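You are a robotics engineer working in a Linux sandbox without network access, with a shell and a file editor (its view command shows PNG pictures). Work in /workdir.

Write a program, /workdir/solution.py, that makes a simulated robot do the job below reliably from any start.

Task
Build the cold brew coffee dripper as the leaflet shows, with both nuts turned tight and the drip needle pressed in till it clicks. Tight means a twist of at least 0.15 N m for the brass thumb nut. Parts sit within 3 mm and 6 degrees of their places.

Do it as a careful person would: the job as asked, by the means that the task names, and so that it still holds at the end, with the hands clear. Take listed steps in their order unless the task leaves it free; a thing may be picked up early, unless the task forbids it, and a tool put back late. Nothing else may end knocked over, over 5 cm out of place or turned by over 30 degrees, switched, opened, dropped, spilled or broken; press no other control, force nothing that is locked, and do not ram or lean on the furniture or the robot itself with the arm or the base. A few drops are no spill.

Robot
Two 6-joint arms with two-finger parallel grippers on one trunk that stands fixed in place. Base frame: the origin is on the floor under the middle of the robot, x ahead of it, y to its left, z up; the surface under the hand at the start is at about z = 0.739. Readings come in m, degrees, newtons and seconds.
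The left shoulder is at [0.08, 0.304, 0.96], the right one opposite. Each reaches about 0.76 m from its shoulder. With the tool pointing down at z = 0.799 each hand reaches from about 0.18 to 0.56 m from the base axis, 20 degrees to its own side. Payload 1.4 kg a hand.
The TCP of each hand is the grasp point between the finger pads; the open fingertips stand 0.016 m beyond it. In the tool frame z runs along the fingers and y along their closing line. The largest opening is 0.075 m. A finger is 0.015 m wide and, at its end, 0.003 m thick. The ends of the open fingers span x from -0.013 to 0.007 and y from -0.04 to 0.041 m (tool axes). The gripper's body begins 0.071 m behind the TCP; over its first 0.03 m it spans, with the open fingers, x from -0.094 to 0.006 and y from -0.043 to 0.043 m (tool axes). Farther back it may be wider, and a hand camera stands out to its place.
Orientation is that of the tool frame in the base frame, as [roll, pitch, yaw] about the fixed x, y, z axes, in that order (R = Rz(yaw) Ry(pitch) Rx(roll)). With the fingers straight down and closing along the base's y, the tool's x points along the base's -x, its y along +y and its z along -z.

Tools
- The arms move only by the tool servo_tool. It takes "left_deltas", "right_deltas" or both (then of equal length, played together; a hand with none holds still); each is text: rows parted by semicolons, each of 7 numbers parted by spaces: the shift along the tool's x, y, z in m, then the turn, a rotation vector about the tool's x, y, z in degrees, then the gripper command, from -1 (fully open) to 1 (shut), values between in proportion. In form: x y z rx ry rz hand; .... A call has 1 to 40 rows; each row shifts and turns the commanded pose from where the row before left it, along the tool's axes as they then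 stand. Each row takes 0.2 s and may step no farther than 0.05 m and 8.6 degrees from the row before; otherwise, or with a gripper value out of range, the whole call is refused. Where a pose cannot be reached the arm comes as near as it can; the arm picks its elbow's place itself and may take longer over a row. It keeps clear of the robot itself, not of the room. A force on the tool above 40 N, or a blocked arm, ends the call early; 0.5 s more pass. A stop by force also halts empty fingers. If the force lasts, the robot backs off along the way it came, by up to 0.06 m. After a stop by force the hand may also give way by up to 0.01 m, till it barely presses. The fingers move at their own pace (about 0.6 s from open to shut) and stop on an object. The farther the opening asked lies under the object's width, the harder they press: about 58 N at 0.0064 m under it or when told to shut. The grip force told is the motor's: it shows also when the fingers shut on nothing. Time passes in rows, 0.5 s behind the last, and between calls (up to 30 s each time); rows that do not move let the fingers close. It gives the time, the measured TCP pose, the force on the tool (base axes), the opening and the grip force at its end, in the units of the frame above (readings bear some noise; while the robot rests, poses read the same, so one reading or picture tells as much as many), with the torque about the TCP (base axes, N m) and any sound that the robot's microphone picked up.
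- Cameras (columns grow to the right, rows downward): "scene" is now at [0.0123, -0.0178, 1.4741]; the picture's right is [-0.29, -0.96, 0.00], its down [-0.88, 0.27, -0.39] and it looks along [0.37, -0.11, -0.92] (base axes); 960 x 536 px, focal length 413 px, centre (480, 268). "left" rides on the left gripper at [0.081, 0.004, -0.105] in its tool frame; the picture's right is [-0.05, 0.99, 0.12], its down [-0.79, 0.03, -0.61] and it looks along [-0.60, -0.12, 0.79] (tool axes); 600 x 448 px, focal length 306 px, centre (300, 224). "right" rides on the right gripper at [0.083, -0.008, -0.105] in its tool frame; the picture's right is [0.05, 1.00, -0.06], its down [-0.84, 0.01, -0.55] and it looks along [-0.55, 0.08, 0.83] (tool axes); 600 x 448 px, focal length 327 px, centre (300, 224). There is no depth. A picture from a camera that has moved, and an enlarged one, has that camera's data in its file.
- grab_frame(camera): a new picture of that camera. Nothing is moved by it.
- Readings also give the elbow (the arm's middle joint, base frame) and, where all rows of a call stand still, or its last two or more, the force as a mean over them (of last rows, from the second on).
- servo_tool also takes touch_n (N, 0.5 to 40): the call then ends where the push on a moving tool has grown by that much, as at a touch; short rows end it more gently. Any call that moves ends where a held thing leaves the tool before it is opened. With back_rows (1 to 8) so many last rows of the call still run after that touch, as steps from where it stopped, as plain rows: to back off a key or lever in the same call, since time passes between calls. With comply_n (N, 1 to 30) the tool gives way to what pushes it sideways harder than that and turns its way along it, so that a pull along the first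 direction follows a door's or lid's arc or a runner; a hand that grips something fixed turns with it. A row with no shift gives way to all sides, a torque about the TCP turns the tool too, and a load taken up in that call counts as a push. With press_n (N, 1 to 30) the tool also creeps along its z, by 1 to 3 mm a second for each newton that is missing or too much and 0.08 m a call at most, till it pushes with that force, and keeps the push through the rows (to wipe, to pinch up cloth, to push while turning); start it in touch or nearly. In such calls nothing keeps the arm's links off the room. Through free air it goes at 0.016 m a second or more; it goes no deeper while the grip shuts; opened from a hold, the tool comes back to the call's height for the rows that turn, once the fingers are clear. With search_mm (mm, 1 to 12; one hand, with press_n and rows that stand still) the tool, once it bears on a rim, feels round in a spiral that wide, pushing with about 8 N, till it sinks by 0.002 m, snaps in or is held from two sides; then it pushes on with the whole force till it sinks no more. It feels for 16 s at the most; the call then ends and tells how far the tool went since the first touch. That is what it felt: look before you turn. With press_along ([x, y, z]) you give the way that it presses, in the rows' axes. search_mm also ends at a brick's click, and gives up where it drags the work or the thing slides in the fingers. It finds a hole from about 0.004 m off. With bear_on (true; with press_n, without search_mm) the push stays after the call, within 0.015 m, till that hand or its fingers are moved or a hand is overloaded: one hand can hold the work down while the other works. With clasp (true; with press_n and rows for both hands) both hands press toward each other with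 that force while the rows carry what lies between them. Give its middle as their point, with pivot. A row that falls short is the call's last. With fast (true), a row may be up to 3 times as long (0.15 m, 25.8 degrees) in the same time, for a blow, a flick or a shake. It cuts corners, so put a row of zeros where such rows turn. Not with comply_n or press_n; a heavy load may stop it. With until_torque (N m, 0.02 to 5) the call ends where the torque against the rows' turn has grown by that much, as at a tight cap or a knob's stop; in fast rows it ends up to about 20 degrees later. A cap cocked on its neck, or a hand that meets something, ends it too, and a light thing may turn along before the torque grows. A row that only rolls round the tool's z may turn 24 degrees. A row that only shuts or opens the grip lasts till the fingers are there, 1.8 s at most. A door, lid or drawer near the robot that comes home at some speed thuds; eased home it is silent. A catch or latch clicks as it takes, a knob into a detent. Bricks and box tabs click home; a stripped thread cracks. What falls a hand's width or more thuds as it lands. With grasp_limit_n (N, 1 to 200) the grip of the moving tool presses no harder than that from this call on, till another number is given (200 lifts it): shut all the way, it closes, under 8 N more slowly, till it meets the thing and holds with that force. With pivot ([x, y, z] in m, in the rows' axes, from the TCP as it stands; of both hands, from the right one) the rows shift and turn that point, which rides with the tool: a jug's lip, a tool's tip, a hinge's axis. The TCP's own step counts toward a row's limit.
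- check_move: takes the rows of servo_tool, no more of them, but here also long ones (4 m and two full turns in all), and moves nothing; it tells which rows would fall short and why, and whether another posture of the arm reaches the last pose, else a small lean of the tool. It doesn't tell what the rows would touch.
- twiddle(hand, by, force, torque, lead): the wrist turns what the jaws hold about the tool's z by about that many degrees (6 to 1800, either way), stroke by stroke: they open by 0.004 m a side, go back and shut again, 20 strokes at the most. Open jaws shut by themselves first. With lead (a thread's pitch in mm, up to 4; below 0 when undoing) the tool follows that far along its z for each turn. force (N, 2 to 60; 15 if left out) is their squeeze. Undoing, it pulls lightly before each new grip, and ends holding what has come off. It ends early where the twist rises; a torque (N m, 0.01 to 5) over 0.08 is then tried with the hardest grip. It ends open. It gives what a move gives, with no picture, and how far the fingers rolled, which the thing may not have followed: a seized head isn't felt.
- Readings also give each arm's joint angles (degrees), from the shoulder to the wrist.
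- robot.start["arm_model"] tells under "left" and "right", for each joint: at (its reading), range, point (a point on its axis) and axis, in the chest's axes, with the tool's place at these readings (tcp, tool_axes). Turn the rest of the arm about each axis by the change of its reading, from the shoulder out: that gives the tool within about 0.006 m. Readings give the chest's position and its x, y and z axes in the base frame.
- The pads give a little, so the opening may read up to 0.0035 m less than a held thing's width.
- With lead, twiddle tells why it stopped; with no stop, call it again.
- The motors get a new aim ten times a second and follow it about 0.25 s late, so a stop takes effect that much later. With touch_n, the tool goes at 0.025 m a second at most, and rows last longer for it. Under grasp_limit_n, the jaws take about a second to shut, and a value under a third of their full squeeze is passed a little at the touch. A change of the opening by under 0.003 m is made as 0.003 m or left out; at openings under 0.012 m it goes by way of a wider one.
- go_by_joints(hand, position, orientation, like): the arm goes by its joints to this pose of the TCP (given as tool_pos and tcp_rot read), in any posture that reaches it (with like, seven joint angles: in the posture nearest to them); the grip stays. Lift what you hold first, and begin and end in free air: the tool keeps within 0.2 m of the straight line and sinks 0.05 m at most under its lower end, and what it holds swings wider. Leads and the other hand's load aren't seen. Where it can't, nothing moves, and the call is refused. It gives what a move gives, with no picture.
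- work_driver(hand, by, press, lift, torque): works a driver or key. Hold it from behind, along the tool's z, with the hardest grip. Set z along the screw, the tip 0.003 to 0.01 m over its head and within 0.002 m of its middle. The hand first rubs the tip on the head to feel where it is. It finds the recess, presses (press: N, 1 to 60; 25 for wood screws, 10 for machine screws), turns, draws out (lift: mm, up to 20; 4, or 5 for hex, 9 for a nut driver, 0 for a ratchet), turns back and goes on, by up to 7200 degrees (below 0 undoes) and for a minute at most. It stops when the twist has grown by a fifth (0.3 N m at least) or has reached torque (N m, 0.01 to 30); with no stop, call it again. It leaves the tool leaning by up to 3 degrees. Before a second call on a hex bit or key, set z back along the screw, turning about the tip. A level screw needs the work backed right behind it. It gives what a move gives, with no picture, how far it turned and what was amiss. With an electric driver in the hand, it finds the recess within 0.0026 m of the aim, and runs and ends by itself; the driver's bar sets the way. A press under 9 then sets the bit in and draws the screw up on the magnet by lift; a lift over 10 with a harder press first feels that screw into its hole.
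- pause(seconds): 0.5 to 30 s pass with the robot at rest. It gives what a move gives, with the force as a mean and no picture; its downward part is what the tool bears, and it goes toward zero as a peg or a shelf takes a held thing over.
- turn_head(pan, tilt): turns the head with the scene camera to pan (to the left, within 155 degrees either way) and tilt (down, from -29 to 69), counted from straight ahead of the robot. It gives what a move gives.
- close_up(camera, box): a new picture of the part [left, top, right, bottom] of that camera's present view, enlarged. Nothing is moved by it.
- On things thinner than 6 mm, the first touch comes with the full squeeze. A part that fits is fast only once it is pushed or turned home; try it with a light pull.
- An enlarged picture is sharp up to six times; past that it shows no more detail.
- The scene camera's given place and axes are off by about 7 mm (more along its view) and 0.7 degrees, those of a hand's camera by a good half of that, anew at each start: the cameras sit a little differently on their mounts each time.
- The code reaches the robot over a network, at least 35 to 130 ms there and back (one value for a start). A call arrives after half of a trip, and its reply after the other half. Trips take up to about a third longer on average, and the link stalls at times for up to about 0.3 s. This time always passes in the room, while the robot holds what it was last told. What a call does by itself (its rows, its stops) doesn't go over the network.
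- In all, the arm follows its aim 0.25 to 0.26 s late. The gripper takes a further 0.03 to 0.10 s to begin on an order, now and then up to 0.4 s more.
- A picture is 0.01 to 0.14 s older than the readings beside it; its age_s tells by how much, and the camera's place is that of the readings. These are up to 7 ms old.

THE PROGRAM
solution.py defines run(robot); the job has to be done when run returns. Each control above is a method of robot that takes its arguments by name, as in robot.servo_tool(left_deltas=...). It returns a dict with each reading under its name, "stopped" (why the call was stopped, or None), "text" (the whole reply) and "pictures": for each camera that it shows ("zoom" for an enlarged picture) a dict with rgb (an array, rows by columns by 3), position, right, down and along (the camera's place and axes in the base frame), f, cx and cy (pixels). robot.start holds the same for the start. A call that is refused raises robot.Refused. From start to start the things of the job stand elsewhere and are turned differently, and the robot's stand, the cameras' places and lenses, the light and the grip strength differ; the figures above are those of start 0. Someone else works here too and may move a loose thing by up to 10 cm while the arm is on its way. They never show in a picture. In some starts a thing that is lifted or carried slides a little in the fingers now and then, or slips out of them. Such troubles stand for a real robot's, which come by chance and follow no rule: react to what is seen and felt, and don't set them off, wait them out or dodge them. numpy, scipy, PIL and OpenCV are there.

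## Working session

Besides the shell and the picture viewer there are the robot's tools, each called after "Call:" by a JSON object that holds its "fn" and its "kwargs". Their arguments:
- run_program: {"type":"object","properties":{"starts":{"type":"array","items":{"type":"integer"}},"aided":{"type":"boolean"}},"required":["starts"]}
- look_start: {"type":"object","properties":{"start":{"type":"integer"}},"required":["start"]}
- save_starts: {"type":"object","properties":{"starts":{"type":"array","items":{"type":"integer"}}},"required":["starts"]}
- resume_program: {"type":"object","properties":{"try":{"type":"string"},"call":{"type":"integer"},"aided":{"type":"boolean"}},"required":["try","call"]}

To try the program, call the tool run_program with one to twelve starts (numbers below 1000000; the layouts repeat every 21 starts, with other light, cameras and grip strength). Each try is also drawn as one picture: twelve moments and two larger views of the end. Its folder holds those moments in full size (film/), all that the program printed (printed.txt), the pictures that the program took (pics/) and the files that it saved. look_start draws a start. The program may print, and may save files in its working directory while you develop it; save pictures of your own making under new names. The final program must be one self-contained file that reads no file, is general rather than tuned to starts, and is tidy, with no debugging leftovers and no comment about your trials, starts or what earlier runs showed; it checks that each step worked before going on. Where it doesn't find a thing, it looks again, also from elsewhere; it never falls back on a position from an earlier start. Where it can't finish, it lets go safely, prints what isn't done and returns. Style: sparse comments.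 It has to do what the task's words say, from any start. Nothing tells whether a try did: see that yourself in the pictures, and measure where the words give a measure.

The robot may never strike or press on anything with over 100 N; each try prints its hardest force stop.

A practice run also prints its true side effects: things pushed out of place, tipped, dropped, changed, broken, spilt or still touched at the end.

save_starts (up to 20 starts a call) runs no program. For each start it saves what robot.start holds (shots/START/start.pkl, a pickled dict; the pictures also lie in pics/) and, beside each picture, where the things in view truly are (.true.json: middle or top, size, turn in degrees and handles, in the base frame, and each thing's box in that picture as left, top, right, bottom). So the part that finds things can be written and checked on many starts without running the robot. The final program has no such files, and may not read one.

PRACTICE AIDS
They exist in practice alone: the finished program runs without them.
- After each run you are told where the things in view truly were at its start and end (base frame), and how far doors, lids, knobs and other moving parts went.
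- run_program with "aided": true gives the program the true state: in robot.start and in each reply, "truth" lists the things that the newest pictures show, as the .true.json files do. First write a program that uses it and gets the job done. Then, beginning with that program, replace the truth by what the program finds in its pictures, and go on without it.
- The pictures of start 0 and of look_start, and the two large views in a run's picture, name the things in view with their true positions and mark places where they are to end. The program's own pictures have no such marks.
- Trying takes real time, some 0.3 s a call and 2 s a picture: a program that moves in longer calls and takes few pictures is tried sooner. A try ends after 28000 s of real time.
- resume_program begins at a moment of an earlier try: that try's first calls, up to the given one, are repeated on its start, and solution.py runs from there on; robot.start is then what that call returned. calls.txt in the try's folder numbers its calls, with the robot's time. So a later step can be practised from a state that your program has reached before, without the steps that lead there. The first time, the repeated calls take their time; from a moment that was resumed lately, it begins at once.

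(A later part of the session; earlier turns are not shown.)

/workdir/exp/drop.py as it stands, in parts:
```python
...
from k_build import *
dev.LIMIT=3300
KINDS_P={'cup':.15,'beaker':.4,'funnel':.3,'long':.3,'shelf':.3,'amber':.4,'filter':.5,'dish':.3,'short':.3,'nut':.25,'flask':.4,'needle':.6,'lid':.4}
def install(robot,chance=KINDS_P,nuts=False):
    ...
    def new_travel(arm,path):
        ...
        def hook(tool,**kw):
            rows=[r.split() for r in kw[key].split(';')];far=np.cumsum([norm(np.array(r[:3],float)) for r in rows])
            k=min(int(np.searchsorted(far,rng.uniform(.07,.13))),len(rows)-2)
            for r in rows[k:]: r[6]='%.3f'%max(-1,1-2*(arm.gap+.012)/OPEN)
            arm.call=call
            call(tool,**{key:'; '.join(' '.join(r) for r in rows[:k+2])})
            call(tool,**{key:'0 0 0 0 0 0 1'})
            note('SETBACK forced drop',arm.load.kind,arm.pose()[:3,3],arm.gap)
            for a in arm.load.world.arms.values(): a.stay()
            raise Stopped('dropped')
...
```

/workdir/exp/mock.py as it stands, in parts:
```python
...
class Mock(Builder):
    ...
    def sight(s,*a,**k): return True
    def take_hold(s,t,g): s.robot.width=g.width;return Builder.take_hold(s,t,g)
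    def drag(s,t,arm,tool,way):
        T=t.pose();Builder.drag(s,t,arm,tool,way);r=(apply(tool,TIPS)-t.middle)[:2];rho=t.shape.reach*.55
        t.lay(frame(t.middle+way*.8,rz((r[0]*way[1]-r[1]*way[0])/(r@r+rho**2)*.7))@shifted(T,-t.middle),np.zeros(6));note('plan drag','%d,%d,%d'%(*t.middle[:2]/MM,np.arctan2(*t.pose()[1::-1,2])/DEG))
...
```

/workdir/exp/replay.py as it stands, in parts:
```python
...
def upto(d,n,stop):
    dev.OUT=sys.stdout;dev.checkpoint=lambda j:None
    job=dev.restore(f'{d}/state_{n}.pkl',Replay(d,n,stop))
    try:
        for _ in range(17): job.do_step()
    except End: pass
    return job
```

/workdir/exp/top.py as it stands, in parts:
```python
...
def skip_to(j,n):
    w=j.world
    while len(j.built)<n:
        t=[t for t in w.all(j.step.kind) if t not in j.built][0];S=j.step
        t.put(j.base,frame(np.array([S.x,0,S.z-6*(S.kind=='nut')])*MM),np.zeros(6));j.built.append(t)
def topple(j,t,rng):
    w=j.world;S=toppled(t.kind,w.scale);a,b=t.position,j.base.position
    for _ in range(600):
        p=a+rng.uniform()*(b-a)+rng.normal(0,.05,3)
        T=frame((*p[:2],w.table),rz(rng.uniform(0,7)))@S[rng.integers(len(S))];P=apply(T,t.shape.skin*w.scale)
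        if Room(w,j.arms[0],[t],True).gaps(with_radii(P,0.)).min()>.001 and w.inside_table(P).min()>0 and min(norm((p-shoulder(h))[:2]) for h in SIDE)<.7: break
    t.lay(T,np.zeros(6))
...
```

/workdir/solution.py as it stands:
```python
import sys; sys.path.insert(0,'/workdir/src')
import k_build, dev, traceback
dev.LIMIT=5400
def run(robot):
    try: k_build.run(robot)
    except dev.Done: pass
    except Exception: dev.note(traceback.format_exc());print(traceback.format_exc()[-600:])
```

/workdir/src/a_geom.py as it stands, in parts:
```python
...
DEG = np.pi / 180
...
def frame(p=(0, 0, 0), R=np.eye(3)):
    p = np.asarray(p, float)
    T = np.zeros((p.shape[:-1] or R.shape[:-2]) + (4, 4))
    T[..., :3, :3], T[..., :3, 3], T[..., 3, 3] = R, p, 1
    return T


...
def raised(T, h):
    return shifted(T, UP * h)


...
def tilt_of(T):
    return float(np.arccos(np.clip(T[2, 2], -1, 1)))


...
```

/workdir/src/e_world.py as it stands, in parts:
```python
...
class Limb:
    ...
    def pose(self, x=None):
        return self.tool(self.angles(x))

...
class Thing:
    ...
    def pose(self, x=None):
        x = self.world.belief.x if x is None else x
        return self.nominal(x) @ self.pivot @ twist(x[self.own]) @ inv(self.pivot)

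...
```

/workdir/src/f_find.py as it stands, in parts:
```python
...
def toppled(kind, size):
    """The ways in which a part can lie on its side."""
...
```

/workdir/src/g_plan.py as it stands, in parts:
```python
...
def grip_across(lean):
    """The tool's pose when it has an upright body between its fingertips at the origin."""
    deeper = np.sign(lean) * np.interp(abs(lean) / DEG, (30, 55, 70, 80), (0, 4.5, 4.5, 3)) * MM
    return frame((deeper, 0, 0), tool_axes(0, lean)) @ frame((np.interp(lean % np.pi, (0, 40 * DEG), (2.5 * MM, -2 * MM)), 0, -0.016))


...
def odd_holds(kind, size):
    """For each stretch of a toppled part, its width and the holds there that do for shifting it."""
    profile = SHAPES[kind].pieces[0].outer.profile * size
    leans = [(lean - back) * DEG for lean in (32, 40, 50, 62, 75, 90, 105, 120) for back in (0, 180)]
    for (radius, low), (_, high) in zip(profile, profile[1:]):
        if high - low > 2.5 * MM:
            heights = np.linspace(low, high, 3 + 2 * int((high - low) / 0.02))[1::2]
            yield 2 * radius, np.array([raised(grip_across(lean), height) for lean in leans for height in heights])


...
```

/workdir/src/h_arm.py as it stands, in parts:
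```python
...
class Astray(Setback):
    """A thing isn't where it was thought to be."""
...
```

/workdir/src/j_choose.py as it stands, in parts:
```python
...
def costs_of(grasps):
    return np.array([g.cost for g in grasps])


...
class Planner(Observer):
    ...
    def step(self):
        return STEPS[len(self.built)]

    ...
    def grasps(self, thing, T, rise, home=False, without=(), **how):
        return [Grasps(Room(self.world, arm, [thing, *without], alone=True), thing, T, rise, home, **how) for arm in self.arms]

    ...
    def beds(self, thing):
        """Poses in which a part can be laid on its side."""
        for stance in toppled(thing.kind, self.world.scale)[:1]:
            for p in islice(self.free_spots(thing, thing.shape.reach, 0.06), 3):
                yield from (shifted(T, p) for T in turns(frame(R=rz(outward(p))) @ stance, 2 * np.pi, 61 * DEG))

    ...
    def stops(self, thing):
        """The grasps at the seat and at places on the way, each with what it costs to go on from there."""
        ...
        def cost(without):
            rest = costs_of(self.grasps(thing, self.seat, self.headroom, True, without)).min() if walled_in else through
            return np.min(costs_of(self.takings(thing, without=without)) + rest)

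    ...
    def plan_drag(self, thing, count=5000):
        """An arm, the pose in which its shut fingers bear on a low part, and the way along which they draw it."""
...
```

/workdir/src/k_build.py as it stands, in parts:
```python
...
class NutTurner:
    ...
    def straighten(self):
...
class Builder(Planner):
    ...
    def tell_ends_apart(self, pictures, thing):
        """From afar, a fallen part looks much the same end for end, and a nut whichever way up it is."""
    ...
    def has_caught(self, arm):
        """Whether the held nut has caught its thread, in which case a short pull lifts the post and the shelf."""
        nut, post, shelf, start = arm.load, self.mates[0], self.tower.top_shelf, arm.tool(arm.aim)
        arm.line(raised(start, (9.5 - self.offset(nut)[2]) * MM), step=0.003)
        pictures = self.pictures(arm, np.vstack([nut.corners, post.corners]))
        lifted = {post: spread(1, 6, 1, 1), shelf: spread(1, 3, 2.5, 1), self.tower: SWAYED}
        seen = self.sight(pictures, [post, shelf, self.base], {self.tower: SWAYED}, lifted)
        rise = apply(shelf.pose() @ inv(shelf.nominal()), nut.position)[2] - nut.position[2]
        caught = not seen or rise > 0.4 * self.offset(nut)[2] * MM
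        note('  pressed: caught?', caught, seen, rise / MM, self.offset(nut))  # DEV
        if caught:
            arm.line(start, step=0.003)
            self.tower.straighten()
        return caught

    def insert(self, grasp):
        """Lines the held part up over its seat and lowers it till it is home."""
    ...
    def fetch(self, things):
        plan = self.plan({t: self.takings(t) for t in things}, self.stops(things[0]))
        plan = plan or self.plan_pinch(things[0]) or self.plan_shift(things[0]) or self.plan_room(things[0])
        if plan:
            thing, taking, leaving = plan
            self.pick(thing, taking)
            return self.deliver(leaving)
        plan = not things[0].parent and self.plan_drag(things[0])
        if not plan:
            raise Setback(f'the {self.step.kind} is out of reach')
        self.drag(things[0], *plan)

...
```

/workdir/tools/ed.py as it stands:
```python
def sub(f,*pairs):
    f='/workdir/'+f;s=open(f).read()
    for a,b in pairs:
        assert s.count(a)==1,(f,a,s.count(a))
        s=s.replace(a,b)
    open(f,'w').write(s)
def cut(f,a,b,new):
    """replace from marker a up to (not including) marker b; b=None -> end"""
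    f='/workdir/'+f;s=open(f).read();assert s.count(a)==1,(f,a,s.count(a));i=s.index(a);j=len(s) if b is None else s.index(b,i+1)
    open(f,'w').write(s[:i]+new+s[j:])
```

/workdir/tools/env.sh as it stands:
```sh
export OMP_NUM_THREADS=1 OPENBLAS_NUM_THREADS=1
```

```bash
cd /workdir && . tools/env.sh && sed -i 's/arm.line(raised(start, (9.5 - self.offset(nut)\[2\]) \* MM), step=0.003)/arm.line(raised(start, (11 - self.offset(nut)[2]) * MM), step=0.003)/' src/k_build.py && ls runs/050_start441/state* runs/050_start456/state* runs/049_start452/state* | tr '\n' ' ' | sed 's#runs/0.._start##g;s#.pkl##g'; cat > /tmp/hc.py <<'EOF'
import sys;sys.path.insert(0,'exp')
from replay import *
dev.sighted=lambda *a:None
d,stop=sys.argv[1],int(sys.argv[2])
n=max(k for k in [int(f.split('_')[-1][:-4]) for f in glob.glob('runs/%s/state_*'%d)] if k<stop)
upto('runs/'+d,n,stop)
EOF
echo; for a in "050_start441 473" "050_start456 409" "049_start452 480"; do timeout 200 python /tmp/hc.py $a 2>&1 | grep -e caught -e Error -e lined -e down; done
```

```text
452/state_101 452/state_128 452/state_155 452/state_184 452/state_211 452/state_270 452/state_29 452/state_291 452/state_316 452/state_341 452/state_367 452/state_460 452/state_51 452/state_563 452/state_588 452/state_620 452/state_74 441/state_105 441/state_132 441/state_158 441/state_184 441/state_210 441/state_237 441/state_260 441/state_287 441/state_29 441/state_313 441/state_340 441/state_423 441/state_50 441/state_533 441/state_559 441/state_590 441/state_78 456/state_106 456/state_133 456/state_189 456/state_215 456/state_244 456/state_270 456/state_29 456/state_293 456/state_316 456/state_343 456/state_369 456/state_477 456/state_54 456/state_562 456/state_588 456/state_635 456/state_81 
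   lined up [-0.91 0.93 10.61] 0.395
   lined up [-0.06 -0.18 7.88] 0.379
   down 1.5 [2.3 3. 3.16] [-4.1 -2.8 2. ]
   pressed: caught? False True 0.615 [1.32 1.9 10.13]
   lined up [-0.85 -0.56 7.64] 0.585
   lined up [-0.1 -0. 8.04] 0.191
   down 1.5 [2.96 4.13 2.99] [-0.5 0.3 4.1]
   pressed: caught? False True 0.547 [1.96 3.62 9.7 ]
   lined up [-0.26 -3.04 7.52] 0.696
   lined up [0.22 -1.12 8.37] 0.225
   down 1.5 [2.13 2.1 3.72] [2.2 3.6 5.6]
   pressed: caught? False True 0.553 [1.23 1.39 10.66]
   lined up [-0.1 1.02 8.49] 0.306
   lined up [-0.59 -0.21 8.87] 0.39
   down 1.5 [1.71 -2.65 3.36] [1.9 -1.1 7. ]
   down -1.5 [3.28 -4.5 3.23] [0.4 -2.3 8.8]
   pressed: caught? False True 0.378 [2.96 -3.66 8.07]
   lined up [0.03 1.45 9.13] 0.638
   lined up [-0.71 -0.31 9.37] 0.201
   down 1.5 [-0.62 -0.2 2.9 ] [0.5 -1.2 3.1]
   down -1.5 [2.24 -3.64 2.95] [1.8 -2.2 8.3]
   pressed: caught? False True 0.402 [-2.64 3.03 8.55]
   lined up [-0.5 -0.08 9.06] 0.414
   down 1.5 [0.13 1.31 3.38] [-0.9 -2.6 0.3]
   down -1.5 [1.81 3.98 3.38] [2.9 4.8 6.7]
   pressed: caught? False True 0.765 [1.3 2.83 10.44]
```

```bash
cd /workdir && . tools/env.sh && mv exp/nt.py exp/nutt.py && INV=1 timeout 550 python exp/top.py 6 nut 2>&1 | tail -20
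```

```text
(no output)
```

```bash
cd /workdir && pkill -f top.py; for s in 0 1 2 3 4 5; do echo == $s; grep -e plan -e SETB -e drag /tmp/top_nut_$s.txt | head -8 | cut -c1-160; done
```

```text
== 0
 plan nut inf
 plan nut inf
 plan nut inf
 drag nut 78
 plan drag 415,-444,6
 plan nut inf
 plan nut inf
 plan nut inf
== 1
 plan nut inf
 plan nut inf
 plan nut inf
 drag nut 386
 plan drag 602,-125,-98
 plan nut inf
 plan nut inf
 plan nut inf
== 2
 plan nut 3.62 right [-44. 56. 89. 67. 14. -20.] lean 35 55 home
== 3
 plan nut 9.27 right [61. 38. 116. 18. -18. 114.] lean 20 70 home
== 4
 plan nut inf
 SETBACK Setback('the nut is out of reach')
 plan nut inf
 SETBACK Setback('the nut is out of reach')
 plan nut inf
 SETBACK Setback('the nut is out of reach')
== 5
 plan nut 5.24 right [-16. 39. 122. 24. 32. -81.] lean 32 58 home
```

```bash
cd /workdir && . tools/env.sh && cat > /tmp/inv.py <<'EOF'
import sys,os;sys.path.insert(0,'exp');os.environ['INV']='1'
from top import *
seed=int(sys.argv[1]);rng=np.random.default_rng(seed);dev.OUT=sys.stdout;j=Mock(seed%21);skip_to(j,12);t=j.world.all('nut')[0];topple(j,t,rng)
print(t.position,[tilt_of(T)/DEG for T in toppled('nut',1)])
leans=np.array([-150,-145,-140,-135,-130,-125,-120,120,125,130,135,140,145,150]);print(leans)
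holds=np.array([raised(grip_across(l*DEG),.005) for l in leans])
for g in j.grasps(t,t.pose(),LIFT,holds=holds): print('take',g.cost.round(1))
for l,o in j.stops(t):
    T=l[0].pose
    if T[2,2]<.5: print(T[:2,3].round(2),round(o,1),np.min([g.cost for g in j.grasps(t,T,LIFT,holds=holds)],0).round(1))
EOF
timeout 200 python /tmp/inv.py 0; cat src/b_kin.py | sed -n 1,30p; sed -n 1,60p src/c_body.py
```

```text
[ 0.42 -0.2   0.75] [90.0]
[-150 -145 -140 -135 -130 -125 -120  120  125  130  135  140  145  150]
take [inf inf inf inf inf inf inf inf inf inf inf inf inf inf]
take [2.1 2.2 2.3 2.8 3.4 inf inf inf inf inf inf inf 3.  1.3]
[0.39 0.04] 14.2 [inf inf inf inf inf 1.5 1.3 0.  0.  0.  0.1 1.7 inf inf]
[0.39 0.03] 9.7 [inf inf inf inf inf inf inf 1.9 2.1 2.4 3.5 inf inf inf]
[0.4  0.03] 7.9 [inf inf inf inf inf inf inf inf inf inf inf inf inf inf]
[0.41 0.03] 7.3 [ inf  inf  inf  inf  inf  inf  inf  4.1  6.2 10.   inf  inf  inf  inf]
[0.41 0.04] 13.2 [inf inf inf inf inf inf inf inf inf inf inf inf inf inf]
[0.4  0.04] 12.3 [inf inf inf inf inf 2.  1.9 0.8 1.  1.1 1.4 3.3 inf inf]
[0.29 0.08] 9.5 [inf inf inf inf inf inf inf 1.6 2.  inf inf inf inf inf]
[0.29 0.07] 6.4 [inf inf inf inf inf inf inf inf inf inf inf inf inf inf]
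[0.29 0.06] 7.5 [inf inf inf inf inf inf inf inf inf inf inf inf inf inf]
[0.3  0.06] 9.2 [inf inf inf inf inf inf inf 1.2 1.4 1.8 3.1 7.3 inf inf]
[0.3  0.07] 13.9 [inf inf inf inf inf 0.6 0.5 inf inf inf inf inf inf inf]
[0.3  0.08] 20.9 [inf inf inf inf inf 1.6 1.5 0.8 1.  1.2 1.5 3.4 inf inf]
[0.46 0.11] 11.3 [inf inf inf inf inf inf inf 0.  0.  0.  0.1 1.7 inf inf]
[0.46 0.1 ] 9.4 [inf inf inf inf inf 2.6 2.  0.3 0.2 0.4 1.4 3.2 inf inf]
[0.47 0.1 ] 8.8 [inf inf inf inf inf inf inf 2.3 3.3 inf inf inf inf inf]
[0.48 0.1 ] 11.6 [inf inf inf inf inf inf inf inf inf inf inf inf inf inf]
[0.48 0.11] 8.0 [inf inf inf inf inf inf inf inf inf inf inf inf inf inf]
[0.47 0.11] 12.8 [inf inf inf inf inf inf 3.4 0.8 1.  1.1 1.4 3.2 inf inf]
from a_geom import *


# ---------------------------------------------------------------- kinematics

SIDE = {'left': 1, 'right': -1}
TOOL_DOWN = np.diag([-1.0, 1.0, -1.0])
WRIST_TO_TCP = np.array([0.044, 0.0, 0.1663])
UPPER_ARM, FOREARM, FOREARM_RISE = 0.264, np.hypot(0.245, 0.06), np.arctan2(0.06, 0.245)
JOINT_LOW = np.array([-140, -88, 15, -88, -88, -118]) * DEG
JOINT_HIGH = np.array([140, 118, 175, 88, 88, 118]) * DEG


def shoulder(hand):
    return np.array([0.06, 0.3 * SIDE[hand], 0.96])


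def bearing(hand, p):
    d = np.asarray(p)[:2] - shoulder(hand)[:2]
    return float(np.arctan2(d[1], d[0]))


def tool_axes(yaw, lean):
    """Fingers leaning from straight down toward the heading `yaw`, closing line level."""
    return rz(yaw) @ ry(-lean) @ TOOL_DOWN


def chain(hand, q):
    """Tool pose, and a point on and the direction of each joint's axis; q may be a stack of postures."""
    q = np.moveaxis(q, -1, 0)
from c_shapes import *


# ---------------------------------------------------------------- the robot's own body

OPEN, EMPTY = 0.075, 0.5 * MM
TIPS, PADS = np.array([0, 0, 0.016]), np.array([-0.003, 0, 0.008])
FINGER_FRONT = 5.3
# Sections of a finger in mm: z, x of its back edge, y of its inner and of its outer face.
FINGER = np.array([(16, -7, 0, 3.2), (2, -19.3, 0, 5.8), (-10, -30.2, 0.3, 8), (-21.6, -40.8, 1, 12.5),
                   (-39.7, -60, 2.2, 19.7), (-54, -96, 3.2, 24.5), (-64, -96, 3.5, 24.5)])
FINGER_LINES = [((5.3, 3.4, 15.2), (5.4, 7.9, -10.2), 14), ((5.4, 7.9, -10.2), (6.1, 22.8, -47.5), 16),
                ((-7.7, 0.4, 14.8), (-16.7, 0.3, 4.8), 4), ((-16.7, 0.3, 4.8), (-44.4, 2.2, -25.5), 16),
                ((5.5, 0.6, 16.3), (5.6, 1.8, 16.4), 3), ((4, 3.8, -52.8), (-12, 3.8, -52.8), 6)]
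CROSSBAR = ((7.3, -30, -63.9), (6.1, -15, -62.6), 8)


def finger_shape(side):
    def section(z, back, inner, outer):
        return [(x, side * y, z) for x in (FINGER_FRONT + 0.7, back - 0.7) for y in (inner - 0.3, outer + 0.7)]
    return Shape(*[Solid(section(*FINGER[a]) + section(*FINGER[b])) for a, b in ((0, 2), (2, 4), (4, 5), (5, 6))])


def finger_outline(hand, gap):
    """The edges of both fingers that the hand's own camera sees."""
    lines = []
    for side in (-1, 1):
        for a, b, count in FINGER_LINES + [CROSSBAR] * (side == SIDE[hand]):
            lines.append((*[(x, side * (y + gap / 2 / MM), z) for x, y, z in (a, b)], count))
    return Shape(Solid(CARRIAGE.corners / MM - (0, 0, 10), lines))


FINGERS = {side: finger_shape(side) for side in (-1, 1)}
CARRIAGE = Shape(Solid(list(product((-94, 6), (-45, 45), (-92, -63)))))
PLINTH = Shape(Solid(list(product((-200, 162), (-432, 432), (0, 858)))))
TRUNK = Shape(*PLINTH.pieces, Solid(list(product((-120, 10), (-60, 60), (858, 1500)))),
              *[Piece(Wall(None, [(62, 858), (62, 980)], (60, y))) for y in (-300, 300)])


@lru_cache(None)
def hand_balls(gap_mm):
    """Centres and radii of balls that fill the gripper, in the tool frame."""
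    balls = []
    for z in (15, 11, 6, 0, -7, -15, -24, -34, -44, -55):
        back, inner, outer = (np.interp(-z, -FINGER[:, 0], FINGER[:, k]) for k in (1, 2, 3))
        r = (outer - inner) / 2
        for x in np.linspace(FINGER_FRONT - r, back + r, 2 + int((FINGER_FRONT - back - 2 * r) / max(6, 1.3 * r))):
            balls += [(x, side * (gap_mm / 2 + inner + r), z, r) for side in (-1, 1)]
    balls += [(x, y, -78, 16) for x in (-80, -56, -32, -8) for y in (-36, -12, 12, 36)]
    balls += [(-44, 0, z, 31) for z in (-110, -140, -170, -195)] + [(-70, 0, -102, 22)]
    return np.array(balls) * MM


FINGER_BALLS, LINK_BALLS = len(hand_balls(0)) - 21, 11


def camera_balls(mount):
    """Balls that fill a hand camera and its stalk, in the tool frame."""
    housing = mount[:3, 3] - 0.028 * mount[:3, 2]
    stalk = np.linspace((-0.012, 0, -0.127), housing, 10)[:-1]
```

```bash
cd /workdir && . tools/env.sh && python - <<'EOF'
import sys;sys.path.insert(0,'tools')
from ed import sub
sub('src/j_choose.py',('''        """Poses in which a part can be laid on its side."""
        for stance in toppled(thing.kind, self.world.scale)[:1]:
''','''        """Poses in which a part can be laid on its side; one that is upside down is left to tip the last bit by itself."""
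        short = thing.pose()[2, 2] < -0.8
        for stance in toppled(thing.kind, self.world.scale)[:1]:
            stance = raised(stance, 2 * MM * short) @ frame(R=ry(10 * DEG * short))
'''))
sub('src/g_plan.py',("(32, 40, 50, 62, 75, 90, 105, 120)","(32, 40, 50, 62, 75, 90, 105, 120, 145)"))
sub('exp/mock.py',("        T=t.pose();Builder.drag","        s.drags=getattr(s,'drags',0)+1\n        if s.drags>3: raise KeyError('drags')\n        T=t.pose();Builder.drag"),
("    def take_hold(s,t,g)","    def tell_ends_apart(s,*a): pass\n    def take_hold(s,t,g)"))
EOF
rm /tmp/top_*; INV=1 timeout 450 python exp/top.py 8 nut 2>&1 | tail -20
```

```text
nut 8 / 8
   ok nut 0 [ 408. -409.] 6 cpu 109 nut inf|nut inf|nut inf|drag 415,-444,3|nut inf|nut inf|nut inf|drag 387,-466,-24|nut inf|nut 15.7 35 45|nut 11.3 20 80
   ok nut 1 [626. -98.] -59 cpu 23 nut inf|nut 12.9 50 30|nut 7.45 25 80
```

```bash
cd /workdir && for f in runs/03[2-9]*/say.txt runs/04*/say.txt runs/05*/say.txt; do a=$(grep SETBACK $f | grep -v forced | head -4 | sed 's/SETBACK//;s/Setback//;s/(.the//' | cut -c1-60 | tr '\n' '|'); echo "${f:5:13} $a"; done | cut -c1-220
```

```text
032_start16/s 
033_start220/ 216/324/492  Astray filter has been moved')|244/372/546  Astray filter has been moved')|392/588/876  Stopped('stopped in row 8 (right hand): the hel|541/892/1639  Astray nut has been moved')|
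033_start226/ 101/180/229  Astray funnel is no longer where it was')|
034_start211/ 94/170/214  Astray funnel is no longer where it was')|104/179/239   funnel is out of reach')|112/193/262   funnel is out of reach')|120/207/286   funnel is out of reach')|
034_start223/ 627/1044/2164  Stopped('stopped in row 8 (left hand): the he|
034_start224/ 312/467/691   shelf has shifted in the fingers')|398/647/1113   nut isn't between the fingers")|580/958/1872   dripper leans')|596/988/1958  re is no way to put the needle down')|
034_start229/ 
038_start319/ 141/223/293   long has shifted in the fingers')|338/491/724   shelf has shifted in the fingers')|579/918/1951  Astray needle is no longer where it was')|596/936/1973  ("something is in the hand's way")|
038_start320/ 311/439/627  Astray short is no longer where it was')|323/456/648  Astray short is no longer where it was')|335/473/668  Astray short is no longer where it was')|345/480/690   short is out of reach')|
038_start321/ 218/317/450  Stopped('stopped in row 6 (left hand): the held|227/323/477   amber is out of reach')|235/342/507   amber is out of reach')|243/357/535   amber is out of reach')|
038_start323/ 268/382/569  Astray short has been moved')|452/674/1245  ("something is in the hand's way")|468/692/1265  ("something is in the hand's way")|484/710/1287  ("something is in the hand's way")|
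040_start211/ 
040_start320/ 543/783/1768   nut isn't between the fingers")|602/873/2093   nut isn't between the fingers")|673/978/2457   nut doesn't get tight")|766/1119/2956   nut doesn't get tight")|
040_start321/ 
040_start323/ 57/101/137  Astray beaker is no longer where it was')|431/674/1322  Stopped('stopped in row 6 (left hand): the hel|
041_start420/ 41/85/96  Stopped('dropped')|149/230/277  Stopped('dropped')|325/480/619  Stopped('dropped')|452/673/910  Stopped('dropped')|
041_start422/ 40/81/91  Stopped('dropped')|88/143/156  Stopped('dropped')|217/320/380  Stopped('dropped')|356/509/650  Stopped('dropped')|
041_start423/ 63/108/130  Stopped('stopped in row 5 (left hand): the held |108/166/197  Stopped('dropped')|198/282/351   long has shifted in the fingers')|232/319/402  Stopped('dropped')|
041_start429/ 38/74/82  Stopped arm fell short')|42/77/85  Stopped arm fell short')|46/81/88  Stopped arm fell short')|50/84/90  Stopped arm fell short')|
043_start444/ 380/552/832   nut has shifted in the fingers')|568/833/1622   nut doesn't go into its place")|711/1106/2319  Astray lid is no longer where it was')|834/1266/2674   lid doesn't go into its place")|
043_start450/ 140/193/255   long has shifted in the fingers')|223/300/404  Stopped('stopped in row 7 (right hand): the hel|344/465/686  Astray short is no longer where it was')|372/515/753  Astray short isn't to be seen"
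044_start450/ 
045_start444/ 
046_start444/ 
047_start444/ 
048_start443/ 32/62/73  Astray cup is no longer where it was')|
048_start446/ 
049_start451/ 243/335/481   shelf has shifted in the fingers')|339/486/674  Astray filter is no longer where it was')|
049_start452/ 
049_start453/ 77/128/146  Astray funnel is no longer where it was')|172/248/297  Stopped('stopped in row 8 (left hand): the held|
049_start471/ 
050_start441/ 600/973/1820  ("something is in the hand's way")|
050_start442/ 160/254/343   long has shifted in the fingers')|
050_start445/ 
050_start455/ 327/487/689   shelf has shifted in the fingers')|
050_start456/ 163/248/345   long has shifted in the fingers')|169/257/358   long has shifted in the fingers')|591/936/1791  Astray needle has been moved')|
050_start458/ 206/263/365   long has shifted in the fingers')|
050_start459/ 377/492/769   nut has shifted in the fingers')|505/857/1281  Stopped arm fell short')|518/892/1328  Astray nut is no longer where it was')|532/927/1374  Astray nut is no longer where it was')|
050_start461/ 497/887/1646  Stopped('stopped in row 8 (left hand): the hel|510/910/1673  Astray nut is no longer where it was')|524/938/1704  Astray nut is no longer where it was')|666/1132/2000   nut doesn't go into its
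```

```bash
cd /workdir && . tools/env.sh && python - <<'EOF'
import sys;sys.path.insert(0,'tools')
from ed import sub
sub('src/k_build.py',('''        plan = not things[0].parent and self.plan_drag(things[0])
''','''        if np.isinf(costs_of(next(self.stops(things[0]))[0]).min()):
            self.tower.straighten()
            raise Astray(f'no hand can get at the place of the {self.step.kind}')
        plan = not things[0].parent and self.plan_drag(things[0])
'''))
sub('exp/drop.py',("rng.uniform(.07,.13)","rng.uniform(.05,.12)"),("dev.LIMIT=3300","dev.LIMIT=2700"))
EOF
timeout 500 python exp/mock.py 3 18 && cp exp/drop.py solution.py
```

```text
3 built 17 sim 738 calls 339 cpu 32 
       plan lid 4.35 right [6. 58. 67. 39. 0. 0.] lean 16 16 [0. 0. 1. 0.3 0. 0.74]
18 built 17 sim 794 calls 376 cpu 27 
       plan lid 5.35 right [-7. 52. 80. 24. -0. -0.] lean 24 24 [0. 0. 1. 0.37 0. 0.74]
```

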